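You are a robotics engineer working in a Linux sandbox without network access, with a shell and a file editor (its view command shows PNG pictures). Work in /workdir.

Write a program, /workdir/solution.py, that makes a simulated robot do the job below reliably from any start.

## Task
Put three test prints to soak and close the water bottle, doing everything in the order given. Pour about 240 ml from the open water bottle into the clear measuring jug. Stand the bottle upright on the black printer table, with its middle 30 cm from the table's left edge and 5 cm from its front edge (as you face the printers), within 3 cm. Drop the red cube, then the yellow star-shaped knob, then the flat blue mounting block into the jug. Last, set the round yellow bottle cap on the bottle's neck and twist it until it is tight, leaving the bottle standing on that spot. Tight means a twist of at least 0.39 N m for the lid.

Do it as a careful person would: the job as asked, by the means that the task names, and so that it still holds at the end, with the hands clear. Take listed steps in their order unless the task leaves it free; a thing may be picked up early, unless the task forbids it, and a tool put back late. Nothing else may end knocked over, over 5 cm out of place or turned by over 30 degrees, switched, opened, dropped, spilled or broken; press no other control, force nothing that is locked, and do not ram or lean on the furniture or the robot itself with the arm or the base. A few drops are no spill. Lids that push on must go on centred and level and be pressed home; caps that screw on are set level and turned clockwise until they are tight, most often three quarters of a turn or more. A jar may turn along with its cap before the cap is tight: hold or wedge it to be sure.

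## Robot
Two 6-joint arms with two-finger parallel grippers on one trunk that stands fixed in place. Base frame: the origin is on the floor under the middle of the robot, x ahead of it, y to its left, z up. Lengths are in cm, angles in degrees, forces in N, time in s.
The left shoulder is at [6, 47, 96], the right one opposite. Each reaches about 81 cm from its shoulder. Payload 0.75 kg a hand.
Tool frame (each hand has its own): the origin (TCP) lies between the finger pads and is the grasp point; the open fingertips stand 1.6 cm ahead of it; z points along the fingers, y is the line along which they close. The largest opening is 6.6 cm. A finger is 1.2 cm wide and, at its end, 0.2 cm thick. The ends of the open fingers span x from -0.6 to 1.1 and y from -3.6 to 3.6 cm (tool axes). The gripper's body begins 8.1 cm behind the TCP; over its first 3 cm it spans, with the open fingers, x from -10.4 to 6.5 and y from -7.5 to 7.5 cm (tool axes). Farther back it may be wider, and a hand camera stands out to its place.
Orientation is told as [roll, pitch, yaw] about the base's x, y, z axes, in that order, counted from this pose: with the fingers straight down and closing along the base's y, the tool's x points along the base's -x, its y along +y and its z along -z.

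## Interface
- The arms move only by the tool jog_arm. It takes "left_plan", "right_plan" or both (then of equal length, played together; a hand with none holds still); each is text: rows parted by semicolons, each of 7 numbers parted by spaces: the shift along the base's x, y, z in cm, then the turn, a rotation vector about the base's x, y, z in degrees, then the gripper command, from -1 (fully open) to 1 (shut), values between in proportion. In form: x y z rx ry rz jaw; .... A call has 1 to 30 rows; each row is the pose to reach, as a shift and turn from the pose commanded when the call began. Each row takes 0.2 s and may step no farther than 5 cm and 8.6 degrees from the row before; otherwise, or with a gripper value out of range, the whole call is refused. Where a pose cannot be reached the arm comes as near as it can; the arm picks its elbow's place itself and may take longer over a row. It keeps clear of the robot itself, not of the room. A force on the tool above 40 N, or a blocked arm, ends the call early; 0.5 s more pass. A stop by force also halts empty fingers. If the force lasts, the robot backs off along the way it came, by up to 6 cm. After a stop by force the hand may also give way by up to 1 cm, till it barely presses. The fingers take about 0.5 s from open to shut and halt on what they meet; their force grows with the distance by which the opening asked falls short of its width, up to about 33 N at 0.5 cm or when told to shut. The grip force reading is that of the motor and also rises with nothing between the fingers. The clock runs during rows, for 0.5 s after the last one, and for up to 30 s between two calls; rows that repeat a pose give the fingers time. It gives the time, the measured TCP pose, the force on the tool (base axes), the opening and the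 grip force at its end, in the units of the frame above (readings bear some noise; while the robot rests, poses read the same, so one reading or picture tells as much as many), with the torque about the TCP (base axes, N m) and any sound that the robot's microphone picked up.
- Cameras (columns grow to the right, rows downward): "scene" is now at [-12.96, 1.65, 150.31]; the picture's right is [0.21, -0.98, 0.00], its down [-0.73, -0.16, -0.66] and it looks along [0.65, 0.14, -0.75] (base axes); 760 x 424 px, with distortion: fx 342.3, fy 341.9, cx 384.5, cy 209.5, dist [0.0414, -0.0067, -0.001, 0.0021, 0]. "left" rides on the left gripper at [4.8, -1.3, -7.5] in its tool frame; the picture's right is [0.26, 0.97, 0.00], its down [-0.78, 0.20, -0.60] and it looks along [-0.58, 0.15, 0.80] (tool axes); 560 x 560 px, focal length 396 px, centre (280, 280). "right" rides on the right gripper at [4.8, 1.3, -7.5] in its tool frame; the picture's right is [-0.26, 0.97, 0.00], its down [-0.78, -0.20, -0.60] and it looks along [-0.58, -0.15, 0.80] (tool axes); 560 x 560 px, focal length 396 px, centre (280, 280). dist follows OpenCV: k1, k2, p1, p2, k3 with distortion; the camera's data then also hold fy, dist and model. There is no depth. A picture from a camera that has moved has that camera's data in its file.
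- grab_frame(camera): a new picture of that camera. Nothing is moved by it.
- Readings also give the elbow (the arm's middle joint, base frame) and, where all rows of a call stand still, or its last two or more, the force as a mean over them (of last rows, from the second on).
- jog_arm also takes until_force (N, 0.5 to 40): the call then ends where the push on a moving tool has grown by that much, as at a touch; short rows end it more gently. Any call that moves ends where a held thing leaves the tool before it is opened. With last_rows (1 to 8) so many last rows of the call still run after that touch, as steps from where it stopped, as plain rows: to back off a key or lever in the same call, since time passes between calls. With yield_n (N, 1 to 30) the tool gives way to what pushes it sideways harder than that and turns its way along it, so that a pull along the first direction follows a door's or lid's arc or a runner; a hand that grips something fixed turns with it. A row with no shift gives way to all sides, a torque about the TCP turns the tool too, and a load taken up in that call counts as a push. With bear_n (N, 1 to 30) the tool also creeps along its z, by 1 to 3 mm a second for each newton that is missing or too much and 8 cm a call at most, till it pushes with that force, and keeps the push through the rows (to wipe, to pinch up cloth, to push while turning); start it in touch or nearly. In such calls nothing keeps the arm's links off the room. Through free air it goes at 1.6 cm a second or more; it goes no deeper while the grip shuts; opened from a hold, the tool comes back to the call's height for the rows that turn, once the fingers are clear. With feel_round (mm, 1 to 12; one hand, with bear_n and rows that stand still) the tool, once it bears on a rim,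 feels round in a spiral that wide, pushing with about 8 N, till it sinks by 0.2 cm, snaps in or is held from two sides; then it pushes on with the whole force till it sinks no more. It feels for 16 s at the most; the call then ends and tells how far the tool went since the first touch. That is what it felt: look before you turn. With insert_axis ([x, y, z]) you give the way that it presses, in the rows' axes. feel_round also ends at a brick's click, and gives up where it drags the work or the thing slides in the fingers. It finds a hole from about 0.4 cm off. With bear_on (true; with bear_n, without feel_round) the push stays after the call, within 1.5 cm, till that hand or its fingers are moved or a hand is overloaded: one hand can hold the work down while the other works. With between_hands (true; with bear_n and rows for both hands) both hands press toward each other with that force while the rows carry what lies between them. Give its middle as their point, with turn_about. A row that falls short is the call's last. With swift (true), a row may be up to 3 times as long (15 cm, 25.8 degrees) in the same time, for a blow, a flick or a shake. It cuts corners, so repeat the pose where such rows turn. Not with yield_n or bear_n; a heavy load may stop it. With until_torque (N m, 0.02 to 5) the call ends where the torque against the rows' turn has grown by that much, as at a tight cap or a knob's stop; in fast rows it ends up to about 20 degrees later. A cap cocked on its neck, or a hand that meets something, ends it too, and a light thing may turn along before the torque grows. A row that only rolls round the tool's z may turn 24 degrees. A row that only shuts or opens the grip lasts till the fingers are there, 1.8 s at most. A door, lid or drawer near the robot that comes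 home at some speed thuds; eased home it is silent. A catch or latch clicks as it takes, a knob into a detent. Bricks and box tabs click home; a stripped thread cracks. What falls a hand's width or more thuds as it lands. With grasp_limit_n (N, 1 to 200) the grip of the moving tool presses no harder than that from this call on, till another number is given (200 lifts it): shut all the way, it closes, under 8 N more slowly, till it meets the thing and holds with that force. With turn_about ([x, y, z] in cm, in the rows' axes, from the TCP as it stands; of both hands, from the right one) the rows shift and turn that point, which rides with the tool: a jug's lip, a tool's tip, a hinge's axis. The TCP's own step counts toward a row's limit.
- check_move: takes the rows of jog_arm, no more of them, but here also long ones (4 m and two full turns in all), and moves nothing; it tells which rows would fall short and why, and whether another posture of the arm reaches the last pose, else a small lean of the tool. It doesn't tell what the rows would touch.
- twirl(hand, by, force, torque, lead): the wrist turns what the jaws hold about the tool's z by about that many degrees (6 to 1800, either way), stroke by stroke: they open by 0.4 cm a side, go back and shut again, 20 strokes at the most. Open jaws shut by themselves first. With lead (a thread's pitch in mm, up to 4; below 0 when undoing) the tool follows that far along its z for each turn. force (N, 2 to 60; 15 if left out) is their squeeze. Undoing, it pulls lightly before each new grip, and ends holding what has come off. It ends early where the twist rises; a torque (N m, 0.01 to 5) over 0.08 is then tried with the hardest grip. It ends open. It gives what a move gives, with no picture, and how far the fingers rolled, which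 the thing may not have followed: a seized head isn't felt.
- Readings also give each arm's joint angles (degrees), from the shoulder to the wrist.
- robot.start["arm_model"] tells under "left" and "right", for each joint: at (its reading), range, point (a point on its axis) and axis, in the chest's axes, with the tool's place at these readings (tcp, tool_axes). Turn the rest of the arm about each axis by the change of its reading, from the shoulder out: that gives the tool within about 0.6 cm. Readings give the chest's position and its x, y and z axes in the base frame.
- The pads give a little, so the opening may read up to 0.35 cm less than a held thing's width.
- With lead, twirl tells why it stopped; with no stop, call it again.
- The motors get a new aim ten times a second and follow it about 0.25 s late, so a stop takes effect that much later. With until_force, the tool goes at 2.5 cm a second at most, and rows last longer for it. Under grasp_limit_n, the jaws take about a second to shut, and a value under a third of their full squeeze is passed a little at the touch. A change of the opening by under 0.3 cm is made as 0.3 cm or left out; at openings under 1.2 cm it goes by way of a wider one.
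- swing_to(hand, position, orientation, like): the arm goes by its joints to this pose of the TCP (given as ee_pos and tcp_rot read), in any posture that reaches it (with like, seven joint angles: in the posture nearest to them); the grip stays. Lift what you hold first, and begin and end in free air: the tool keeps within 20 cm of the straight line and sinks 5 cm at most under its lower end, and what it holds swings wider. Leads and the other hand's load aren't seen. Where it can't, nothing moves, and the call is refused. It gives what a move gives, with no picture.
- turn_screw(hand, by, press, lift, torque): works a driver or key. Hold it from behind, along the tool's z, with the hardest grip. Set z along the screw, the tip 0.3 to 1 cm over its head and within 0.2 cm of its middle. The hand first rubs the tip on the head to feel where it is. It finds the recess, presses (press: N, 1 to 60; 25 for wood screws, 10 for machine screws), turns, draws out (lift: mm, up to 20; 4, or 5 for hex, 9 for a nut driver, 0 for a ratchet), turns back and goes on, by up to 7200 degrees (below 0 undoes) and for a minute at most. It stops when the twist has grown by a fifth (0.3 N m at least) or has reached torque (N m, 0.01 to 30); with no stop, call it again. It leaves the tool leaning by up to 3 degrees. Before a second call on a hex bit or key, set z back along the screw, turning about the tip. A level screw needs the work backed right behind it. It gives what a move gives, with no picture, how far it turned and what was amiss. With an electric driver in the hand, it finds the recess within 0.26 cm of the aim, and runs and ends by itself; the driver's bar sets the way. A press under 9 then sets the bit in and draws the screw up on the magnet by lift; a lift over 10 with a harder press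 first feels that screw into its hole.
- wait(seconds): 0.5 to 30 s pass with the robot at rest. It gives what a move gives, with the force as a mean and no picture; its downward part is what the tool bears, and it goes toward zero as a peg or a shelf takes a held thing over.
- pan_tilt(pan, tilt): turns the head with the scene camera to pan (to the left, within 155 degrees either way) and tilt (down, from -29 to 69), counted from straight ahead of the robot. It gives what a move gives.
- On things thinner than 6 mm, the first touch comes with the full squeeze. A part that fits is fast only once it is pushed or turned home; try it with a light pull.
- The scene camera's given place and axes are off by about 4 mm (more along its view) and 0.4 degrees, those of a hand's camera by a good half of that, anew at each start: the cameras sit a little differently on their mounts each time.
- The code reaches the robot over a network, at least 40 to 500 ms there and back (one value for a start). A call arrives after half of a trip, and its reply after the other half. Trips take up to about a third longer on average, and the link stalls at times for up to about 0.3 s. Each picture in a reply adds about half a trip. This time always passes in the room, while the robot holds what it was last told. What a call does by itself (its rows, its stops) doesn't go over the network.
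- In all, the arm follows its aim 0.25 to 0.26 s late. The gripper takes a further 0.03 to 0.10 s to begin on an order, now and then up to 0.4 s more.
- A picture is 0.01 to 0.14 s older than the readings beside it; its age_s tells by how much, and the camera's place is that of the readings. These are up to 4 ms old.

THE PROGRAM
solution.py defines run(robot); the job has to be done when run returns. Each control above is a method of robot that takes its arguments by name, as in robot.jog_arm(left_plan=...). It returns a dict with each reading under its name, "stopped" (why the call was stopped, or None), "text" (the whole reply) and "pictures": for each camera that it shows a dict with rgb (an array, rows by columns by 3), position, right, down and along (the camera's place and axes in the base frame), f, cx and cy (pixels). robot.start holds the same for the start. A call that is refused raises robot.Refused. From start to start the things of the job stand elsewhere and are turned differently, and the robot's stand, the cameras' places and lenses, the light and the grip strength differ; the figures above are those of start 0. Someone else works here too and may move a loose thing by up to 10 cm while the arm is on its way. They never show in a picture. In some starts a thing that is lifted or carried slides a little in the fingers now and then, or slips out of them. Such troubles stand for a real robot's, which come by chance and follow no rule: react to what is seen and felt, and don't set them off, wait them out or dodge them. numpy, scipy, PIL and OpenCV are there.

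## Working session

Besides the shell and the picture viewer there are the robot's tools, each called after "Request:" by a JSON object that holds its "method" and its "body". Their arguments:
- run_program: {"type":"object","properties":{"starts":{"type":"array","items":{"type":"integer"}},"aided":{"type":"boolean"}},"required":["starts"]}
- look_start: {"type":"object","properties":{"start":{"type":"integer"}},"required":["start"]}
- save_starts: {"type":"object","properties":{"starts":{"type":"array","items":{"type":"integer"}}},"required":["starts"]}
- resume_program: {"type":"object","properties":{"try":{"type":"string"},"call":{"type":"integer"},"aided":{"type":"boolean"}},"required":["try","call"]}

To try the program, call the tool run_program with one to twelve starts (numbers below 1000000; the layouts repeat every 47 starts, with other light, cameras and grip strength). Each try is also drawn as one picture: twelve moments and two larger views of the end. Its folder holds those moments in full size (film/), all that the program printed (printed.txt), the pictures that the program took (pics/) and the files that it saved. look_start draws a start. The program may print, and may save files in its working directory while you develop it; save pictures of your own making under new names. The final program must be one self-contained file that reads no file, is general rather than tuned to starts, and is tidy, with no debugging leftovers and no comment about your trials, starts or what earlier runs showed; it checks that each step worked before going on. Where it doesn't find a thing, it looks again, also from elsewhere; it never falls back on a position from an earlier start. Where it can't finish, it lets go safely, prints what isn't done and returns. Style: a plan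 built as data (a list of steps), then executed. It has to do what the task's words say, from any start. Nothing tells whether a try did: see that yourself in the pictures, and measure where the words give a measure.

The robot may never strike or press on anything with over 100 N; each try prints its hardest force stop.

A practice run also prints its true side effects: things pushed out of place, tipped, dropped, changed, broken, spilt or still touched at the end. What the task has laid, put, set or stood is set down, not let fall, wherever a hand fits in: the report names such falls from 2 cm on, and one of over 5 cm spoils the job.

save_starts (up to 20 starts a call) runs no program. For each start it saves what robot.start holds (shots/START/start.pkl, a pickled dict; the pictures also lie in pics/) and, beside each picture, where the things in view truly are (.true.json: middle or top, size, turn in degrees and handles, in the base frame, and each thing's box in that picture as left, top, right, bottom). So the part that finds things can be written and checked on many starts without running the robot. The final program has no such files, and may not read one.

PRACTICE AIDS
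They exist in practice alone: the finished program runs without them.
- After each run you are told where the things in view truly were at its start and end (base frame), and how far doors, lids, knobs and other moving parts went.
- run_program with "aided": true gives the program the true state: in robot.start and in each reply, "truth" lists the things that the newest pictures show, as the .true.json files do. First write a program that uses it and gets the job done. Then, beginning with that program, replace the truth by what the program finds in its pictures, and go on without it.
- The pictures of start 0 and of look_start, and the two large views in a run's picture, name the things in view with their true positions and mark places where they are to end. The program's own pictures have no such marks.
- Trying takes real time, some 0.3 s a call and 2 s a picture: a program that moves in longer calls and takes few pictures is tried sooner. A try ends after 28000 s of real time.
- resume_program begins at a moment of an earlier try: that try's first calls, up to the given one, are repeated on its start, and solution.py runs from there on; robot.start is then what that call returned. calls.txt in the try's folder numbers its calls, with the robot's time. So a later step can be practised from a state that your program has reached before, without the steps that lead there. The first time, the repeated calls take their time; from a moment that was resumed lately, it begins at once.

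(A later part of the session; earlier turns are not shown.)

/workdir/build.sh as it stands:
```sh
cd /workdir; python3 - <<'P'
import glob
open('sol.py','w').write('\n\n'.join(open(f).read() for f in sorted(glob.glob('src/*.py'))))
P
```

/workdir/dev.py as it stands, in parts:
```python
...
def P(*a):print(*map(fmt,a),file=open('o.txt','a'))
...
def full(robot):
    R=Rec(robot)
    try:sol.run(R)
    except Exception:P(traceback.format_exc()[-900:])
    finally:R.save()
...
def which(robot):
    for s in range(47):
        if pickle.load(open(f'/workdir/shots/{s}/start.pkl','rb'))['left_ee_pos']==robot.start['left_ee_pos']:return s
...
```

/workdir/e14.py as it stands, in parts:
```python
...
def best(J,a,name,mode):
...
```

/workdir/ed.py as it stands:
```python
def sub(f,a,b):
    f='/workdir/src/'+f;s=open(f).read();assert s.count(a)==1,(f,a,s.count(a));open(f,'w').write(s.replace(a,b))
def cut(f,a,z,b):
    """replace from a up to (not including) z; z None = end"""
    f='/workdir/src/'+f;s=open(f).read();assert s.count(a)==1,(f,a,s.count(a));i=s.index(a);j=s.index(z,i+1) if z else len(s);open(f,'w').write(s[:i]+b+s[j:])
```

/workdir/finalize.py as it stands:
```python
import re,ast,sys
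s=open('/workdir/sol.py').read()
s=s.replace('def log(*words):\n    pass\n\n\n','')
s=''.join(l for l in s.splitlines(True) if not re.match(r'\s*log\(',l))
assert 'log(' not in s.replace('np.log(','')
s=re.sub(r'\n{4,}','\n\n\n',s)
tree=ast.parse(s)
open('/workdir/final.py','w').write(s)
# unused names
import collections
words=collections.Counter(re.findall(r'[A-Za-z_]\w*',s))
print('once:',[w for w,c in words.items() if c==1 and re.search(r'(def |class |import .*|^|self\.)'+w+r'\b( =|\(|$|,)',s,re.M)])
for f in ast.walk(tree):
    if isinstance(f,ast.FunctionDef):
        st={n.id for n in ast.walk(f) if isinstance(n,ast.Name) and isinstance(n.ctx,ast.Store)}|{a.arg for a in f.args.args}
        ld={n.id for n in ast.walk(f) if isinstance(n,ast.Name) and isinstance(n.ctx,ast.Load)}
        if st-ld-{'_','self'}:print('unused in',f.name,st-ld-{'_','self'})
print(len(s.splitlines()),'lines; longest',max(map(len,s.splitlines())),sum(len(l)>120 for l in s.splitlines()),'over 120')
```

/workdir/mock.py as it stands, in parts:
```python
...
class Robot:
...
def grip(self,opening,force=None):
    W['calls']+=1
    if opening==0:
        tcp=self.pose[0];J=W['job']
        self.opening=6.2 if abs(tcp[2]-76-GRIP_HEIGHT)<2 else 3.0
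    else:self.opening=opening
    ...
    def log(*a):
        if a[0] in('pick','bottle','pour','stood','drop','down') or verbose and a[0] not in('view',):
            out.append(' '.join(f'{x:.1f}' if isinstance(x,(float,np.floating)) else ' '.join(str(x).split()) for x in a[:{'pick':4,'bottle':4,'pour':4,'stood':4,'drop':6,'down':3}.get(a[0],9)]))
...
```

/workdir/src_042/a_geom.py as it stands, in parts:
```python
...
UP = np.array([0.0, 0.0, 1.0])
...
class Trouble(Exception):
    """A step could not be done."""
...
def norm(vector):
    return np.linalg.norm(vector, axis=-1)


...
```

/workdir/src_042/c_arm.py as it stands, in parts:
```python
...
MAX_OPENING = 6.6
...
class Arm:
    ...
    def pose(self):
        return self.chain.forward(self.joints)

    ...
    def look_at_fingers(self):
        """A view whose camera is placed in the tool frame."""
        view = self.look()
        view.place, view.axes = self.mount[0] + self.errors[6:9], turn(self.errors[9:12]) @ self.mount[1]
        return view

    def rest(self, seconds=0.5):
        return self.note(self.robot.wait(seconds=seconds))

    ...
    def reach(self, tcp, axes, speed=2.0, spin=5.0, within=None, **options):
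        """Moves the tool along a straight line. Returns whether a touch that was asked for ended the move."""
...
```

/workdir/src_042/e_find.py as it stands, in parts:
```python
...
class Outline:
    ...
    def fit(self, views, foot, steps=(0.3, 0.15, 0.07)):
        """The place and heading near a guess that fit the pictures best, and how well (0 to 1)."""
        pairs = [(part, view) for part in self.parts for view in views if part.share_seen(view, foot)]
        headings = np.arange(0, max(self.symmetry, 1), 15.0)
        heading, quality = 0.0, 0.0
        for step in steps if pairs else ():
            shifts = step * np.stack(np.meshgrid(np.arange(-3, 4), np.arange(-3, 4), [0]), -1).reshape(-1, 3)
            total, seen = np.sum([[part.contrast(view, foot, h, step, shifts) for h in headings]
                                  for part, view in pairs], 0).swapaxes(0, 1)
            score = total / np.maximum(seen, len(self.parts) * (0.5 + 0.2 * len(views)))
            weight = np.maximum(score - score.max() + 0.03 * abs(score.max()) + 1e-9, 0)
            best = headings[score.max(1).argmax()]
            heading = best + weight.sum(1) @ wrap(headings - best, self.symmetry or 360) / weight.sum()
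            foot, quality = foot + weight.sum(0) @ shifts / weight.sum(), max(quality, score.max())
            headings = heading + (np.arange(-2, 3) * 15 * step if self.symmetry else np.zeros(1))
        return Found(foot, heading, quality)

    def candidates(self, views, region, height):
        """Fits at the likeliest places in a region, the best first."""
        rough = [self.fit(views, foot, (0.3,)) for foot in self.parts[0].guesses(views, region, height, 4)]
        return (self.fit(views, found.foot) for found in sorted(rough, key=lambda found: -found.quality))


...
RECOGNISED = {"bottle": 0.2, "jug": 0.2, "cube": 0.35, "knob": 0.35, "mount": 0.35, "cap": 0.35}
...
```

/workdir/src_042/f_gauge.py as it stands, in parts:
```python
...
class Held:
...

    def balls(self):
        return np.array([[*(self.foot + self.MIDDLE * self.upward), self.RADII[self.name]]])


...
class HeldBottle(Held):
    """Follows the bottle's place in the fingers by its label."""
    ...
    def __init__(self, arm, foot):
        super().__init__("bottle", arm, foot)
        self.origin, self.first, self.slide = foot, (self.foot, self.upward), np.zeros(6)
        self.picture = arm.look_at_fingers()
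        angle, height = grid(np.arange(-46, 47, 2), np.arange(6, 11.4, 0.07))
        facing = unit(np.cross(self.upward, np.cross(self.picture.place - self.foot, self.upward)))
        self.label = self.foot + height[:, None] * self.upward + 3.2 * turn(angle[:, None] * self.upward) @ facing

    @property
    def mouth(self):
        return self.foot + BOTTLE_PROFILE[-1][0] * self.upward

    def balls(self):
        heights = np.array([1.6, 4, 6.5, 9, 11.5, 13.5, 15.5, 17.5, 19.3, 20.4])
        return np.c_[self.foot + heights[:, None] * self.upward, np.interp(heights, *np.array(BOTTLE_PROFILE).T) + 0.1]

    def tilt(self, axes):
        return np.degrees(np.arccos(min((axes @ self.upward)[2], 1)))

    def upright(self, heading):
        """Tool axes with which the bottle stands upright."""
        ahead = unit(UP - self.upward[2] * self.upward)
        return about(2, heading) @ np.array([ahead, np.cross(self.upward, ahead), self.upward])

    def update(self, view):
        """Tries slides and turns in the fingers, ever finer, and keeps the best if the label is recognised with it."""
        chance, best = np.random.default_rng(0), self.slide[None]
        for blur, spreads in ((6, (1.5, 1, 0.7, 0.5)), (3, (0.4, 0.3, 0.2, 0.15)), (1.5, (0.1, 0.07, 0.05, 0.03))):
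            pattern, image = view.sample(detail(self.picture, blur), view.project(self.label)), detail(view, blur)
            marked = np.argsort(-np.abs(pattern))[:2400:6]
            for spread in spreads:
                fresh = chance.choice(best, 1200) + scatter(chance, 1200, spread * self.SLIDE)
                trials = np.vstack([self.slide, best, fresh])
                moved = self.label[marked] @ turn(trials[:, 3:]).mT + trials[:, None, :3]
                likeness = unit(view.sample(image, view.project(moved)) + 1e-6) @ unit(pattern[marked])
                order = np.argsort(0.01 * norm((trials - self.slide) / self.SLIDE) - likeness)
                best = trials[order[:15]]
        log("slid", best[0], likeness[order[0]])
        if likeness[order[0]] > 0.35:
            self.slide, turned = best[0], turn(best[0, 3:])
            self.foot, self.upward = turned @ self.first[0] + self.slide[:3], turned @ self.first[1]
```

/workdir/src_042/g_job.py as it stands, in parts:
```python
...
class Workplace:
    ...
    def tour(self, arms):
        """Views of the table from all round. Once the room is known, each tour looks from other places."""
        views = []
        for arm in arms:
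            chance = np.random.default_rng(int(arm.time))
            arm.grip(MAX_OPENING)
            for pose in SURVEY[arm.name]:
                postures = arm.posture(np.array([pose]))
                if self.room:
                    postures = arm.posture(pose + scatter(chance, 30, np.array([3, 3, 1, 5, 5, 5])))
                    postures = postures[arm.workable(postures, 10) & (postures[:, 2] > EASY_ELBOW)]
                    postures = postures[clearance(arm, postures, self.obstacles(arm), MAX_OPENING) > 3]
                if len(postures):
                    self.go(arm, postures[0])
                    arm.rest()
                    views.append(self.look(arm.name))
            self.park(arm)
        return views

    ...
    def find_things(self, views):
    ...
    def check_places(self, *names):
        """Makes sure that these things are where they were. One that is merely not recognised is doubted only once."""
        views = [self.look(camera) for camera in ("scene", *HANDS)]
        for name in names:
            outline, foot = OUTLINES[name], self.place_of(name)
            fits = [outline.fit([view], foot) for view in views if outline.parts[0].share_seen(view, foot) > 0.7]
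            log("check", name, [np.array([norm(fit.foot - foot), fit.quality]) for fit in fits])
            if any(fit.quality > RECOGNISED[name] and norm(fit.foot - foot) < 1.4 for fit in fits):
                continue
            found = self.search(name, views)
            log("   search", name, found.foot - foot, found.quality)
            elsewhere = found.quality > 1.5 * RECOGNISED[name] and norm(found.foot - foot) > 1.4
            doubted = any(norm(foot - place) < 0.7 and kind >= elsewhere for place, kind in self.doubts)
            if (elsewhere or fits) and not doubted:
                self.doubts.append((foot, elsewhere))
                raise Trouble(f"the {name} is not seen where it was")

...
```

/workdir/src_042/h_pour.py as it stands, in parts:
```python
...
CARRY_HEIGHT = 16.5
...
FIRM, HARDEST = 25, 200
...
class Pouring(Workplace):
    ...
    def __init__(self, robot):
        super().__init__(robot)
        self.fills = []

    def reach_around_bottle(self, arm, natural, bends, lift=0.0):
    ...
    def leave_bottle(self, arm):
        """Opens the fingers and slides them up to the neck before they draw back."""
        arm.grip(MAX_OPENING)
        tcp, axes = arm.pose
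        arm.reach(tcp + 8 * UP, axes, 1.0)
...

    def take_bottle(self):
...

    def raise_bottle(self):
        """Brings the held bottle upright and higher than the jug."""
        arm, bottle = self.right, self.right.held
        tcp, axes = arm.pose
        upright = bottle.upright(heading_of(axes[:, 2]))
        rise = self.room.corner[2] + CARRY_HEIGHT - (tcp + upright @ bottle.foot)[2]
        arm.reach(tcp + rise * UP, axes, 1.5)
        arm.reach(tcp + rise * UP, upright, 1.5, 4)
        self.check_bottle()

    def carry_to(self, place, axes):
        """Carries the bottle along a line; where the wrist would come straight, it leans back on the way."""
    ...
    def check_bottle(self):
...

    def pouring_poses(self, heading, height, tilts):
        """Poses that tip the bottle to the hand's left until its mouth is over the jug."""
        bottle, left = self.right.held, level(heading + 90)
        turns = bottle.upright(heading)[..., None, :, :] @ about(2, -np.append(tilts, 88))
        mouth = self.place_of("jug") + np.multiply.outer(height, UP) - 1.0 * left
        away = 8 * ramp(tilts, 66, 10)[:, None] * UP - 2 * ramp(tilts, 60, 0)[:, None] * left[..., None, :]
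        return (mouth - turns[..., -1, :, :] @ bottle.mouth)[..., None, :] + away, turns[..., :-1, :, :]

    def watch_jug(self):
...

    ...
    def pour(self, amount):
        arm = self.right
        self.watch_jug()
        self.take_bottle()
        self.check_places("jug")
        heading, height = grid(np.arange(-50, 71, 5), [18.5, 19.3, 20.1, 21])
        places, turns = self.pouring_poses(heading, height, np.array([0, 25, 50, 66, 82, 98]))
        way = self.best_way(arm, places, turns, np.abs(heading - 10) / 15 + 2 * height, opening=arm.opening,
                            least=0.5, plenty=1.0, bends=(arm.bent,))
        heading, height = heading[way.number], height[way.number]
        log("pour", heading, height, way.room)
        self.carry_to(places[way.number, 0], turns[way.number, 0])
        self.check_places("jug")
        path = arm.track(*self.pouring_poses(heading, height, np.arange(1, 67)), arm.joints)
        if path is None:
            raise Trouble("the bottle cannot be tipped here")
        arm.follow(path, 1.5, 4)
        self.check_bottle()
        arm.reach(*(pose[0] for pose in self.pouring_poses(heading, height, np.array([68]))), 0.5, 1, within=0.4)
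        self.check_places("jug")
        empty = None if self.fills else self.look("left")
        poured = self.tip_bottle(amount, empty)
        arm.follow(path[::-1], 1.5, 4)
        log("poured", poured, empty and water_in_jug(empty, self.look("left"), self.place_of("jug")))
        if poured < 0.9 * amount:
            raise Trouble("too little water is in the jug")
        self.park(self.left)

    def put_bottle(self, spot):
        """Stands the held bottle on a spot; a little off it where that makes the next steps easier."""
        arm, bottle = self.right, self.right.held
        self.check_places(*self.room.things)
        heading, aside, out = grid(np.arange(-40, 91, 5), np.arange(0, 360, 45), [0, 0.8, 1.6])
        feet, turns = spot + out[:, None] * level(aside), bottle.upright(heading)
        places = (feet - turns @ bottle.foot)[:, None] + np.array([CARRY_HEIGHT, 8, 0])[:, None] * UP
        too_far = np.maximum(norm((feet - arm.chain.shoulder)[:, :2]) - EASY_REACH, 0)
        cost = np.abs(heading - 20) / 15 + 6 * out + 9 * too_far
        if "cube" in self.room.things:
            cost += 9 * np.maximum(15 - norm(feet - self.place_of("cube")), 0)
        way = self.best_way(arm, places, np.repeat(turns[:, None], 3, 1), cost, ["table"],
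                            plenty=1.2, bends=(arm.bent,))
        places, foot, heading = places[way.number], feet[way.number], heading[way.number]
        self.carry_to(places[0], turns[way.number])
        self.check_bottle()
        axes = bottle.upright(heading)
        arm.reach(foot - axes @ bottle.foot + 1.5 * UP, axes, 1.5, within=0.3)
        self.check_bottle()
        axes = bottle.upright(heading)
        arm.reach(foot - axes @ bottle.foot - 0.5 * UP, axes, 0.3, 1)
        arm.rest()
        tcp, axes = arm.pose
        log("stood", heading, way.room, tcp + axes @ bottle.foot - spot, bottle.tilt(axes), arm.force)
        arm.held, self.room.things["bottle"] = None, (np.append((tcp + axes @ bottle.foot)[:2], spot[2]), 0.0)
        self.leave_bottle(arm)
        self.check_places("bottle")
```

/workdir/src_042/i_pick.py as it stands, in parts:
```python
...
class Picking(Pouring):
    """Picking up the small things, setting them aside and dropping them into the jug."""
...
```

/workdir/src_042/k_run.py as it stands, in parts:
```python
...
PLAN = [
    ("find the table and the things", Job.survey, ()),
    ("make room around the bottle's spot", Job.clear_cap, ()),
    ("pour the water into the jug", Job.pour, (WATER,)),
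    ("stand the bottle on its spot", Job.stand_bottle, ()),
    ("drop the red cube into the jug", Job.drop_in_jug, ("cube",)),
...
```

```bash
cd /workdir; cat > p1.py <<'E'
from ed import *
sub('e_find.py','''        return (self.fit(views, found.foot) for found in sorted(rough, key=lambda found: -found.quality))
''','''        rough.sort(key=lambda found: -found.quality)
        return (self.fit(views, found.foot, (0.15, 0.3, 0.15, 0.07)) for found in rough)
''')
sub('e_find.py','''        """The place and heading near a guess that fit the pictures best, and how well (0 to 1)."""
''','''        """The place and heading near a guess that fit the pictures best, and how well (0 to 1).

        Each step is the spacing of the places that are tried; the first one also tries all headings."""
''')
sub('g_job.py','''            elsewhere = found.quality > 1.5 * RECOGNISED[name] and norm(found.foot - foot) > 1.4
''','''            if found.quality > RECOGNISED[name] and norm(found.foot - foot) < 1.4:
                continue
            elsewhere = found.quality > 1.5 * RECOGNISED[name]
''')
sub('f_gauge.py','''        self.picture = arm.look_at_fingers()
''','''        self.picture, self.steady = arm.look_at_fingers(), True
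''')
sub('f_gauge.py','''    def balls(self):
        heights''','''    @property
    def sag(self):
        """How much lower than thought the bottle may hang."""
        return 0.0 if self.steady else 4.0

    def balls(self):
        heights''')
sub('f_gauge.py','''        if likeness[order[0]] > 0.35:
''','''        recognised = likeness[order[0]] > 0.35
        self.steady = recognised and norm(best[0, :3]) < 1.2
        if recognised:
''')
sub('h_pour.py','''        self.fills = []
''','''        self.fills, self.regrips = [], 0
''')
sub('h_pour.py','''self.room.corner[2] + CARRY_HEIGHT - (tcp''','''self.room.corner[2] + CARRY_HEIGHT + bottle.sag - (tcp''')
sub('h_pour.py','''    def pouring_poses(''','''    def check_hold(self):
        """A bottle that has slid far is to be gripped anew before it is poured from, twice at the most."""
        if not self.right.held.steady and self.regrips < 2:
            self.regrips += 1
            raise Trouble("the bottle has slid in the fingers")

    def pouring_poses(''')
sub('h_pour.py','''        self.watch_jug()
        self.take_bottle()
''','''        if arm.held and not arm.held.steady:
            self.put_bottle(arm.held.origin)
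        self.watch_jug()
        self.take_bottle()
        self.check_hold()
''')
sub('h_pour.py','''        self.check_bottle()
        arm.reach(*(pose[0]''','''        self.check_bottle()
        self.check_hold()
        arm.reach(*(pose[0]''')
sub('h_pour.py','''np.array([CARRY_HEIGHT, 8, 0])''','''np.array([CARRY_HEIGHT + bottle.sag, 8, 0])''')
cut('h_pour.py','''        self.check_bottle()
        axes = bottle.upright(heading)
        arm.reach(foot - axes @ bottle.foot + 1.5''','''        arm.rest()
        tcp, axes = arm.pose
        log("stood"''','''        self.lower_bottle(foot, heading)
''')
sub('h_pour.py','''    def put_bottle(self, spot):''','''    def lower_bottle(self, foot, heading):
        """Lowers the bottle onto the table; one that has slid goes down in steps until the table is felt."""
        arm, bottle, forces = self.right, self.right.held, []
        for height in (5.5, 1.5):
            self.check_bottle()
            axes = bottle.upright(heading)
            arm.reach(foot - axes @ bottle.foot + max(height, bottle.sag + 1.5) * UP, axes, 1.5, within=0.3)
        self.check_bottle()
        axes = bottle.upright(heading)
        for height in [-0.5] if bottle.steady else np.arange(bottle.sag + 1, -0.6, -0.5):
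            arm.reach(foot - axes @ bottle.foot + height * UP, axes, 0.3, 1)
            forces.append(arm.force[2])
            if forces[-1] > forces[0] + 8:
                break
        log("lowered", np.array(forces))

    def put_bottle(self, spot):''')
sub('h_pour.py','''        self.leave_bottle(arm)
        self.check_places("bottle")
''','''        self.leave_bottle(arm)
        if not bottle.steady:
            self.find_things(self.tour([arm]))
        self.check_places("bottle")
''')
E
python3 p1.py; sed -n '/def lower_bottle/,$p' src/h_pour.py; cat mock.py
```

```text
    def lower_bottle(self, foot, heading):
        """Lowers the bottle onto the table; one that has slid goes down in steps until the table is felt."""
        arm, bottle, forces = self.right, self.right.held, []
        for height in (5.5, 1.5):
            self.check_bottle()
            axes = bottle.upright(heading)
            arm.reach(foot - axes @ bottle.foot + max(height, bottle.sag + 1.5) * UP, axes, 1.5, within=0.3)
        self.check_bottle()
        axes = bottle.upright(heading)
        for height in [-0.5] if bottle.steady else np.arange(bottle.sag + 1, -0.6, -0.5):
            arm.reach(foot - axes @ bottle.foot + height * UP, axes, 0.3, 1)
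            forces.append(arm.force[2])
            if forces[-1] > forces[0] + 8:
                break
        log("lowered", np.array(forces))

    def put_bottle(self, spot):
        """Stands the held bottle on a spot; a little off it where that makes the next steps easier."""
        arm, bottle = self.right, self.right.held
        self.check_places(*self.room.things)
        heading, aside, out = grid(np.arange(-40, 91, 5), np.arange(0, 360, 45), [0, 0.8, 1.6])
        feet, turns = spot + out[:, None] * level(aside), bottle.upright(heading)
        places = (feet - turns @ bottle.foot)[:, None] + np.array([CARRY_HEIGHT + bottle.sag, 8, 0])[:, None] * UP
        too_far = np.maximum(norm((feet - arm.chain.shoulder)[:, :2]) - EASY_REACH, 0)
        cost = np.abs(heading - 20) / 15 + 6 * out + 9 * too_far
        if "cube" in self.room.things:
            cost += 9 * np.maximum(15 - norm(feet - self.place_of("cube")), 0)
        way = self.best_way(arm, places, np.repeat(turns[:, None], 3, 1), cost, ["table"],
                            plenty=1.2, bends=(arm.bent,))
        places, foot, heading = places[way.number], feet[way.number], heading[way.number]
        self.carry_to(places[0], turns[way.number])
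        self.lower_bottle(foot, heading)
        arm.rest()
        tcp, axes = arm.pose
        log("stood", heading, way.room, tcp + axes @ bottle.foot - spot, bottle.tilt(axes), arm.force)
        arm.held, self.room.things["bottle"] = None, (np.append((tcp + axes @ bottle.foot)[:2], spot[2]), 0.0)
        self.leave_bottle(arm)
        if not bottle.steady:
            self.find_things(self.tour([arm]))
        self.check_places("bottle")
"""Kinematic dry run of the plan with perfect perception."""
import sol,pickle,json,sys,time,traceback,copy
from sol import *
np.set_printoptions(precision=1,suppress=True,linewidth=220)
NAMES={'bottle':'water bottle','jug':'measuring jug','cube':'printed cube','knob':'printed knob','mount':'printed mount','cap':'lid'}
class Robot:
    class Refused(Exception):pass
    def __init__(s,start):s.start=start
    def pan_tilt(s,**k):pass
W={}
def jog(self,commands,**o):
    commands=np.array(commands)
    if not np.isfinite(commands).all():raise RuntimeError('nan command')
    W['calls']+=1+len(commands)//30;self.time+=.2*len(commands)+.7
    W['paths'].append((self.name,commands+self.errors[:6]))
    self.command=commands[-1].copy();self.read=commands[-1].copy()
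    if 'until_torque' in o:
        W['tw']=W.get('tw',0)+1
        return W['tw']%2==0
    return False
def swing(self,j):self.command=j-self.errors[:6];self.read=self.command.copy();W['swings']+=1
def grip(self,opening,force=None):
    W['calls']+=1
    if opening==0:
        tcp=self.pose[0];J=W['job']
        self.opening=6.2 if abs(tcp[2]-76-GRIP_HEIGHT)<2 else 3.0
    else:self.opening=opening
Arm.jog=jog;Arm.swing=swing;Arm.grip=grip
Arm.rest=lambda s,seconds=.5:None
Arm.compensated=lambda s,path,share=1.:np.array(path)-s.errors[:6]
import types
Arm.look=Arm.look_at_fingers=lambda s:types.SimpleNamespace(place=s.mount[0])
Workplace.look=lambda s,c:None
Workplace.check_places=lambda s,*a,**k:None
Workplace.find_things=lambda s,v:None
Capping.find_bottle_by=lambda s,*a:True
HeldBottle.update=lambda s,v:True
Outline.fit=lambda s,views,foot,steps=None:Found(foot,0.,1.)
sol.floats=lambda *a:True
def water(e,v,f):
    a=W['job'].right
    W['w']=max(W.get('w',0),W['fill']-np.interp(a.held.tilt(a.pose[1]),TILTS,KEPT));return W['w']
sol.water_in_jug=water
Workplace.look=lambda s,c:1
Capping.measure_cap=lambda s,*a,**k:None
Capping.tighten_cap=lambda s:True
def truth(s):
    T={}
    for c in['scene','left','right']:
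        for t in json.load(open(f'/workdir/shots/{s}/pics/000_{c}.true.json'))['things']:T.setdefault(t['name'],t)
    room=Room(np.array(T['printer table']['top'])-[10,-17,0],0.)
    for n,m in NAMES.items():
        c=np.array(T[m]['centre'],float);c[2]=76
        if n=='jug':c-=1.45*level(T[m]['yaw'])
        room.things[n]=c,T[m]['yaw']
    return room
def dry(s,seed=0,edit=None,verbose=False,upto=99):
    rng=np.random.default_rng(s*100+seed)
    start=pickle.load(open(f'/workdir/shots/{s%47}/start.pkl','rb'))
    J=Job(Robot(start));W.clear();W.update(job=J,calls=0,swings=0,paths=[],fill=rng.uniform(340,460));out=[]
    sol.print=lambda *a:out.append('!'+' '.join(map(str,a)))
    def log(*a):
        if a[0] in('pick','bottle','pour','stood','drop','down') or verbose and a[0] not in('view',):
            out.append(' '.join(f'{x:.1f}' if isinstance(x,(float,np.floating)) else ' '.join(str(x).split()) for x in a[:{'pick':4,'bottle':4,'pour':4,'stood':4,'drop':6,'down':3}.get(a[0],9)]))
    sol.log=log
    for a in J.arms.values():
        a.learn_mount(start);a.correct(rng.normal(size=len(ERROR_SPREAD))*ERROR_SPREAD*.7);J.park(a)
    J.room=truth(s%47)
    if edit:edit(J,rng)
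    t=time.process_time();ok=True
    for words,step,args in PLAN[1:upto]:
        if not J.carry_out(step,args):out.append('FAILED '+words);ok=False;break
    return ok,out,time.process_time()-t,J
if __name__=='__main__':
    from multiprocessing import Pool
    Job.TRIES=1
    S=eval(sys.argv[1]);v=len(sys.argv)>2
    def f(s):
        try:ok,out,t,J=dry(s,s//47,verbose=v and sys.argv[2]=='vv')
        except Exception:return f'{s} CRASH '+traceback.format_exc()[-600:]
        return f"{s} {J.room.corner[:2]} {'ok' if ok else 'FAIL'} cpu {t:.0f} calls {W['calls']} sw {W['swings']} "+' | '.join(out if v else [o for o in out if o[0] in '!F'])
    with Pool(2) as p:
        for r in p.imap(f,S):
            if v or "FAIL" in r or "CRASH" in r:print(r,flush=True)
```

```bash
cd /workdir; cat > p1.py <<'E'
from ed import *
cut('h_pour.py','''        arm, bottle, forces = self.right, self.right.held, []''','''            arm.reach(foot - axes @ bottle.foot + height * UP, axes, 0.3, 1)''','''        arm, bottle, forces = self.right, self.right.held, []
        self.check_bottle()
        axes, sag = bottle.upright(heading), bottle.sag
        arm.reach(foot - axes @ bottle.foot + (1.5 + sag) * UP, axes, 1.5, within=0.3)
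        self.check_bottle()
        axes = bottle.upright(heading)
        for height in np.arange(sag + 0.5, -0.6, -0.5) if sag else [-0.5]:
''')
E
python3 p1.py; sh build.sh; cat >> dev.py <<'E'
def slide(robot,cm,times=1):
    """the bottle hangs lower than its first picture shows"""
    init=HeldBottle.__init__;todo=[1]*times
    def new(s,arm,foot):
        init(s,arm,foot)
        if todo:
            todo.pop();P('INJECT slide',cm);tcp,axes=arm.pose
            arm.grip(MAX_OPENING);arm.reach(tcp+cm*UP,axes,.5);arm.grip(0,FIRM)
    HeldBottle.__init__=new
def slide_late(robot,cm):
    """the same for the last time the bottle is stood: it is put down, taken higher up, and lifted again"""
    sb=Picking.stand_bottle;todo=[1]
    def new(s):
        if todo:
            todo.pop();s.put_bottle(s.right.held.origin);slide(robot,cm);s.take_bottle()
        sb(s)
    Picking.stand_bottle=new;PLAN[3]=(PLAN[3][0],new,())
E
OMP_NUM_THREADS=1 timeout 550 python3 mock.py 'range(47)'; cat > solution.py <<'E'
import sys;sys.path.insert(0,'/workdir')
from dev import *
def run(robot):
    s=which(robot)
    if s==19:slide(robot,3)
    if s==22:slide(robot,1.8)
    if s==23:slide_late(robot,2.5)
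    if s==25:slide_late(robot,1.5)
    full(robot)
E
```

```text
(no output)
```

Request:
{"method": "run_program", "body": {"starts": [19,22,23,25], "aided": true}}

```text
start 19: the program ran to its end; ended at 693 s after 410 calls; force stops 0; side effects: none; picture: runs/045_start19/film.png
truly, at the start (base frame, cm): water bottle middle [43.2, -0.6, 86.6], turned -93.0 degrees; measuring jug middle [37.2, 13.2, 83.2], turned 154.0 degrees; printer table top [40.0, 3.0, 76.0], turned -90.0 degrees; printed cube middle [32.2, 2.7, 77.5], turned 3.0 degrees; printed knob middle [44.0, -11.0, 77.3], turned -90.0 degrees; printed mount middle [44.0, -18.0, 77.0], turned -90.0 degrees; lid middle [33.0, -4.0, 76.6], turned -90.0 degrees; printed bracket middle [35.1, -18.8, 77.0], turned 2.0 degrees; belt tension knob middle [48.7, 1.0, 81.6], turned to 150.0 degrees (shut 0.0, open 180.0); blue mount brass insert middle [44.0, -18.0, 78.3], slid to -0.0 (shut 0.0, open 0.6); printed fan cover middle [39.3, -26.3, 77.3], turned -85.0 degrees; data cable middle [51.8, 2.2, 78.5]; filament scrap middle [47.7, -19.1, 76.2], turned -70.0 degrees; filament scrap middle [52.8, -2.0, 76.3], turned -20.0 degrees; small build plate middle [63.9, 0.2, 85.4], turned -90.0 degrees
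truly, at the end (base frame, cm): water bottle middle [35.1, -10.9, 86.6], turned -91.0 degrees; measuring jug middle [37.2, 13.2, 83.2], turned 154.0 degrees; printer table top [40.0, 3.0, 76.0], turned -90.0 degrees; printed cube middle [35.9, 11.3, 80.4], turned 119.0 degrees; printed knob middle [37.8, 15.3, 79.4], turned 65.0 degrees; printed mount middle [40.7, 11.7, 80.1], turned -108.0 degrees; lid middle [35.1, -10.9, 97.0], turned 144.0 degrees; large printer print key middle [32.9, -46.0, 81.1], slid to -0.0 (shut 0.0, open 0.2); large printer heat key middle [32.9, -48.3, 81.1], slid to -0.0 (shut 0.0, open 0.2); large printer park key middle [32.9, -50.5, 81.1], slid to -0.0 (shut 0.0, open 0.2); printed fan cover middle [39.3, -26.3, 77.3], turned -85.0 degrees; printed bracket middle [35.1, -18.8, 77.0], turned 2.0 degrees
truly, parts that move: belt tension knob turns from 0 (shut) to 180 (open) degrees: 150 at the start, 150 to 150 on the way, 150 at the end; blue mount brass insert slides from 0 (shut) to 6 (open) mm: -0 at the start, -0 to -0 on the way, 0 at the end; large printer print key slides from 0 (shut) to 2 (open) mm: -0 at the start, -0 to -0 on the way, -0 at the end; camera light button slides from 0 (shut) to 2 (open) mm: -0 at the start, -0 to -0 on the way, -0 at the end; small printer park key slides from 0 (shut) to 2 (open) mm: -0 at the start, -0 to -0 on the way, -0 at the end; small printer heat key slides from 0 (shut) to 2 (open) mm: -0 at the start, -0 to -0 on the way, -0 at the end; small printer print key slides from 0 (shut) to 2 (open) mm: -0 at the start, -0 to -0 on the way, -0 at the end; small printer bed slides from 0 (shut) to 190 (open) mm: 0 at the start, 0 to 0 on the way, 0 at the end

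start 22: the program ran to its end; ended at 537 s after 294 calls; force stops 0; side effects: none; picture: runs/045_start22/film.png
truly, at the start (base frame, cm): water bottle middle [44.1, 7.3, 86.6], turned -175.0 degrees; measuring jug middle [34.0, 18.9, 83.2], turned 91.0 degrees; printer table top [40.0, 8.0, 76.0], turned -90.0 degrees; printed cube middle [32.0, 7.6, 77.5], turned -146.0 degrees; printed knob middle [43.8, -4.5, 77.3], turned 164.0 degrees; printed mount middle [44.0, -13.0, 77.0], turned -90.0 degrees; printed bracket middle [35.1, -13.8, 77.0], turned 2.0 degrees; lid middle [33.0, 1.0, 76.6], turned -90.0 degrees; blue mount brass insert middle [44.0, -13.0, 78.3], slid to -0.0 (shut 0.0, open 0.6); printed fan cover middle [39.3, -21.3, 77.3], turned -85.0 degrees; data cable middle [51.8, 7.2, 78.5]; filament scrap middle [47.7, -14.1, 76.2], turned -70.0 degrees; motor cable middle [62.9, 20.1, 82.9]; filament tube middle [73.8, 13.5, 109.6]; filament tube middle [74.0, 13.6, 109.9]; filament tube middle [74.1, 13.4, 109.3]
truly, at the end (base frame, cm): water bottle middle [34.5, -6.5, 86.6], turned 151.0 degrees; measuring jug middle [34.0, 18.9, 83.2], turned 91.0 degrees; printer table top [40.0, 8.0, 76.0], turned -90.0 degrees; printed cube middle [35.5, 19.8, 80.2], turned -64.0 degrees; printed knob middle [35.4, 15.5, 80.3], turned 151.0 degrees; printed mount middle [32.0, 17.2, 79.6], turned -49.0 degrees; large printer print key middle [32.9, -41.0, 81.1], slid to -0.0 (shut 0.0, open 0.2); large printer heat key middle [32.9, -43.3, 81.1], slid to -0.0 (shut 0.0, open 0.2); large printer park key middle [32.9, -45.5, 81.1], slid to -0.0 (shut 0.0, open 0.2); lid middle [34.5, -6.5, 97.0], turned -143.0 degrees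; printed fan cover middle [39.3, -21.3, 77.3], turned -85.0 degrees
truly, parts that move: blue mount brass insert slides from 0 (shut) to 6 (open) mm: -0 at the start, -0 to -0 on the way, 0 at the end; small printer print key slides from 0 (shut) to 2 (open) mm: -0 at the start, -0 to -0 on the way, -0 at the end; small printer heat key slides from 0 (shut) to 2 (open) mm: -0 at the start, -0 to -0 on the way, -0 at the end; large printer print key slides from 0 (shut) to 2 (open) mm: -0 at the start, -0 to -0 on the way, -0 at the end; small printer park key slides from 0 (shut) to 2 (open) mm: -0 at the start, -0 to -0 on the way, -0 at the end; small printer head slides from -220 (shut) to 0 (open) mm: -0 at the start, -0 to -0 on the way, -0 at the end; belt tension knob turns from 0 (shut) to 180 (open) degrees: 150 at the start, 150 to 150 on the way, 150 at the end; camera light button slides from 0 (shut) to 2 (open) mm: -0 at the start, -0 to -0 on the way, -0 at the end

start 23: the program ran to its end; ended at 610 s after 366 calls; force stops 0; side effects: none; picture: runs/045_start23/film.png
truly, at the start (base frame, cm): water bottle middle [41.2, -0.7, 86.6], turned 29.0 degrees; measuring jug middle [39.7, 14.6, 83.2], turned 93.0 degrees; printer table top [40.0, 3.0, 76.0], turned -90.0 degrees; printed cube middle [32.5, 1.7, 77.5], turned -101.0 degrees; printed knob middle [45.2, -10.2, 77.3], turned -94.0 degrees; printed mount middle [44.0, -18.0, 77.0], turned -90.0 degrees; lid middle [33.0, -4.0, 76.6], turned -90.0 degrees; belt tension knob middle [48.7, 1.0, 81.6], turned to 150.0 degrees (shut 0.0, open 180.0); printed bracket middle [35.1, -18.8, 77.0], turned 2.0 degrees; blue mount brass insert middle [44.0, -18.0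, 78.3], slid to -0.0 (shut 0.0, open 0.6); data cable middle [51.8, 2.2, 78.5]; printed fan cover middle [39.3, -26.3, 77.3], turned -85.0 degrees; filament scrap middle [47.7, -19.1, 76.2], turned -70.0 degrees; filament scrap middle [52.8, -1.9, 76.3], turned -20.0 degrees
truly, at the end (base frame, cm): water bottle middle [34.9, -11.0, 86.6], turned 37.0 degrees; measuring jug middle [39.7, 14.6, 83.2], turned 93.0 degrees; printer table top [40.0, 3.0, 76.0], turned -90.0 degrees; printed cube middle [39.0, 15.9, 80.2], turned -66.0 degrees; printed knob middle [41.2, 11.2, 79.9], turned -87.0 degrees; printed mount middle [38.4, 12.2, 79.1], turned -161.0 degrees; lid middle [34.9, -11.0, 97.0], turned 154.0 degrees; large printer print key middle [32.9, -46.0, 81.1], slid to -0.0 (shut 0.0, open 0.2); large printer heat key middle [32.9, -48.3, 81.1], slid to -0.0 (shut 0.0, open 0.2); large printer park key middle [32.9, -50.5, 81.1], slid to -0.0 (shut 0.0, open 0.2); printed fan cover middle [39.3, -26.3, 77.3], turned -85.0 degrees; printed bracket middle [35.1, -18.8, 77.0], turned 2.0 degrees
truly, parts that move: belt tension knob turns from 0 (shut) to 180 (open) degrees: 150 at the start, 150 to 150 on the way, 150 at the end; blue mount brass insert slides from 0 (shut) to 6 (open) mm: -0 at the start, -0 to -0 on the way, 0 at the end; large printer print key slides from 0 (shut) to 2 (open) mm: -0 at the start, -0 to -0 on the way, -0 at the end; camera light button slides from 0 (shut) to 2 (open) mm: -0 at the start, -0 to -0 on the way, -0 at the end; small printer park key slides from 0 (shut) to 2 (open) mm: -0 at the start, -0 to -0 on the way, -0 at the end; small printer heat key slides from 0 (shut) to 2 (open) mm: -0 at the start, -0 to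 -0 on the way, -0 at the end; small printer print key slides from 0 (shut) to 2 (open) mm: -0 at the start, -0 to -0 on the way, -0 at the end; small printer head slides from -220 (shut) to 0 (open) mm: -0 at the start, -0 to -0 on the way, -0 at the end

start 25: the program ran to its end; ended at 555 s after 342 calls; force stops 0; side effects: none; picture: runs/045_start25/film.png
truly, at the start (base frame, cm): water bottle middle [38.6, 6.4, 86.6], turned -97.0 degrees; measuring jug middle [32.6, 19.9, 83.2], turned 166.0 degrees; printer table top [35.0, 8.0, 76.0], turned -90.0 degrees; printed cube middle [28.2, 8.7, 77.5], turned -67.0 degrees; printed knob middle [38.3, -3.1, 77.3], turned 144.0 degrees; printed mount middle [39.0, -13.0, 77.0], turned -90.0 degrees; printed bracket middle [30.1, -13.8, 77.0], turned 2.0 degrees; blue mount brass insert middle [39.0, -13.0, 78.3], slid to -0.0 (shut 0.0, open 0.6); lid middle [28.0, 1.0, 76.6], turned -90.0 degrees; data cable middle [46.8, 7.2, 78.5]; printed fan cover middle [34.3, -21.3, 77.3], turned -85.0 degrees; filament tube middle [68.8, 13.5, 109.6]; filament tube middle [69.0, 13.6, 109.9]; filament tube middle [69.1, 13.4, 109.3]; filament scrap middle [42.7, -14.1, 76.2], turned -70.0 degrees; motor cable middle [57.9, 20.1, 82.9]
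truly, at the end (base frame, cm): water bottle middle [30.6, -5.9, 86.6], turned -89.0 degrees; measuring jug middle [32.6, 19.9, 83.2], turned 167.0 degrees; printer table top [35.0, 8.0, 76.0], turned -90.0 degrees; printed cube middle [36.7, 19.0, 80.2], turned -103.0 degrees; printed knob middle [32.9, 17.2, 79.3], turned 36.0 degrees; printed mount middle [32.9, 22.0, 79.4], turned -157.0 degrees; large printer print key middle [27.9, -41.0, 81.1], slid to -0.0 (shut 0.0, open 0.2); lid middle [30.6, -5.9, 97.0], turned -129.0 degrees; blue mount brass insert middle [32.6, 22.8, 80.3], slid to 0.0 (shut 0.0, open 0.6); printed fan cover middle [34.3, -21.3, 77.3], turned -85.0 degrees; head cable middle [60.2, -46.3, 103.5]; filament tube middle [61.1, -43.9, 104.9]; filament tube middle [61.3, -43.9, 105.3]; filament tube middle [61.3, -44.0, 104.6]; large build plate middle [47.2, -55.6, 85.4], turned -90.0 degrees; printed bracket middle [30.1, -13.8, 77.0], turned 2.0 degrees
truly, parts that move: blue mount brass insert slides from 0 (shut) to 6 (open) mm: -0 at the start, -0 to -0 on the way, 0 at the end; small printer print key slides from 0 (shut) to 2 (open) mm: -0 at the start, -0 to -0 on the way, -0 at the end; small printer heat key slides from 0 (shut) to 2 (open) mm: -0 at the start, -0 to -0 on the way, -0 at the end; small printer park key slides from 0 (shut) to 2 (open) mm: -0 at the start, -0 to -0 on the way, -0 at the end; large printer print key slides from 0 (shut) to 2 (open) mm: -0 at the start, -0 to -0 on the way, -0 at the end; small printer gantry slides from -16 (shut) to 200 (open) mm: -0 at the start, -0 to -0 on the way, -0 at the end; belt tension knob turns from 0 (shut) to 180 (open) degrees: 150 at the start, 150 to 150 on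 the way, 150 at the end; small printer head slides from -220 (shut) to 0 (open) mm: -0 at the start, -0 to -0 on the way, -0 at the end
```

```bash
cd /workdir; cp final_042.py solution.py; for s in 19 22 23 25; do echo == $s; grep 'INJECT\|slid\|trouble\|lowered\|stood\|poured\|found jug\|MOVED\|STOP' runs/045_start$s/o.txt | grep -v 'torque grew' | cut -c1-150; done
```

```text
== 19
57 found jug ([38.26 13.13 75.88] 154.93 0.64)
INJECT slide 3
101 slid [2.4 -0.02 0.43 0.36 -1.45 0.61] 0.54
trouble: the bottle has slid in the fingers
106 slid [2.37 -0.02 0.44 0.41 -1.88 0.61] 0.55
133 found jug ([38.3 13.12 75.88] 153.83 0.72)
138 slid [2.4 -0.03 0.45 -0.03 -1.74 0.49] 0.54
142 slid [2.41 -0.03 0.44 0.01 -1.56 0.45] 0.58
153 lowered [3.8 2.1 2.8 2.3 3.1 4.4 3.6 2.5 5.1 6.6 7.9]
154 stood 20 1.83 [0.2 -1.38 -0.03] 0.61 [-6.2 -11. 6.9]
186 found jug ([38.25 13.16 75.88] 154.37 0.57)
209 slid [-0.03 0. -0. -0.08 -0.99 -0.12] 0.89
218 slid [-0.02 0. -0. -0.08 -0.86 -0.07] 0.80
227 slid [-0.02 -0. -0.01 -0.18 -0.91 0.06] 0.80
231 slid [-0.03 -0. -0.01 -0.22 -1.09 -0.08] 0.81
235 slid [-0.03 0. 0. -0.35 -1.03 -0.13] 0.79
239 slid [-0.02 0. -0. -0.36 -0.87 -0.04] 0.79
243 slid [-0.02 0. -0. -0.42 -0.89 -0.07] 0.79
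247 slid [-0.02 0. -0. -0.42 -0.96 -0.14] 0.79
251 poured 250.81 250.81
255 slid [-0.02 -0. -0.01 -0.4 -0.96 -0.14] 0.82
260 slid [-0.02 -0. -0.01 -0.38 -0.97 -0.11] 0.80
263 slid [-0.01 -0. -0.01 -0.35 -0.87 0.05] 0.83
264 lowered [11.2]
265 stood 20 1.50 [0.09 -1.37 0.01] 0.68 [-3.8 -8.7 11.6]
== 22
57 found jug ([34.06 17.6 75.93] 91.72 0.75)
INJECT slide 1.80
100 slid [0.92 -0.01 0.18 0.28 -2.65 1.06] 0.74
109 slid [0.9 -0.01 0.18 0.42 -3.14 0.96] 0.64
118 slid [0.93 -0. 0.16 0.57 -2.93 0.89] 0.65
122 slid [0.95 -0. 0.16 0.61 -2.54 0.76] 0.68
126 slid [0.88 -0.01 0.17 0.45 -3.64 1.01] 0.67
130 slid [0.85 -0. 0.15 0.4 -4.3 1.06] 0.69
134 slid [0.85 -0. 0.15 0.4 -4.3 1.05] 0.67
138 poured 235.16 233.21
142 slid [0.87 -0.01 0.17 0.3 -3.89 1.2 ] 0.64
147 slid [0.88 -0. 0.17 0.4 -3.63 1.02] 0.66
150 slid [0.88 -0.01 0.18 0.35 -3.54 1.12] 0.67
151 lowered [11.2]
152 stood 20 1.50 [0.27 -1.34 0.13] 1.00 [-5.1 -9.4 9.8]
MOVED 193 jog_arm printed knob (43.90 -4.60 77.30) (43.20 -4.30 77.60) 3
== 23
57 found jug ([40.16 13.18 75.98] 92.58 0.65)
97 slid [0. 0. -0.02 0.01 -0.73 -0.08] 0.81
106 slid [0.01 0. -0.03 -0.17 -0.85 0.17] 0.53
115 slid [0. 0. -0.03 -0.11 -0.95 0.17] 0.64
119 slid [0.01 0.01 -0.02 -0.08 -0.6 -0.12] 0.68
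123 slid [0.04 0.01 -0.03 -0.14 -0.28 0.44] 0.67
127 slid [0.05 0.01 -0.03 -0.07 -0.17 0.44] 0.65
131 poured 242.97 241.02
137 slid [0.06 0.01 -0.03 -0.17 -0.03 0.48] 0.72
140 slid [0.02 0.02 -0.02 -0.62 -0.64 0.21] 0.74
141 lowered [9.6]
142 stood 20 2.96 [0.11 -1.39 0.02] 0.83 [-4.7 -12. 9.5]
INJECT slide 2.50
172 slid [-0.04 0. 0.03 0.4 -0.04 -0.18] 0.29
175 slid [0.68 -0. 0.05 1.3 -2.77 -0.07] 0.26
180 slid [0.17 0.01 0.25 -0.46 4.68 0.11] 0.19
183 slid [-0.04 -0. 0.06 0.4 -0.06 -0.19] 0.24
191 lowered [6.7 6.9 7.5 7.2 7.8 9.4 13.3 23.8]
192 stood 35 1.43 [0.4 -1.12 2.14] 2.30 [-5.7 -9.8 22.4]
224 found jug ([40.18 13.2 75.98] 92.23 0.57)
== 25
56 found jug ([33.93 19.83 75.95] 166.99 0.66)
98 slid [-0.01 0. -0.01 0.02 -0.78 0.06] 0.89
107 slid [-0.01 0. -0.02 0.04 -0.85 0.1 ] 0.74
116 slid [-0.02 0. -0.02 0.12 -1.03 0.06] 0.72
120 slid [-0.01 0. -0.02 0.13 -0.84 0.06] 0.75
124 slid [-0.01 0. -0.01 0.03 -0.84 0.11] 0.76
128 slid [-0.01 0. -0.01 0.07 -0.84 0.01] 0.79
132 slid [-0.01 0. -0.01 0.07 -0.78 -0.03] 0.77
136 slid [-0.01 0. -0.01 0.04 -0.78 0.03] 0.78
140 poured 239.07 242.97
146 slid [0. 0. -0.02 0.02 -0.6 0.1 ] 0.79
150 slid [-0.01 0. -0.01 0.06 -0.73 0.03] 0.79
151 lowered [8.6]
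152 stood 20 0.99 [0.15 -1.31 0.02] 0.50 [-4.2 -14.2 7.5]
INJECT slide 1.50
181 slid [0.58 -0.01 0.23 -0.11 -1. 1.3 ] 0.77
184 slid [0.56 -0.01 0.24 -0.18 -1.3 1.2 ] 0.77
189 slid [0.59 -0.01 0.23 -0.13 -1.01 1.15] 0.70
192 slid [0.57 -0.01 0.23 -0.16 -1.16 1.35] 0.68
193 lowered [11.1]
194 stood 30 1.38 [1.27 -0.93 -0.02] 0.92 [-1.3 -9.7 12.4]
```

```bash
cd /workdir; sh build.sh; python3 finalize.py; cp final.py solution.py; cp final.py final_046.py; cp -r src src_046; python3 -c "import solution"
```

```text
once: ['run']
1850 lines; longest 120 0 over 120
```

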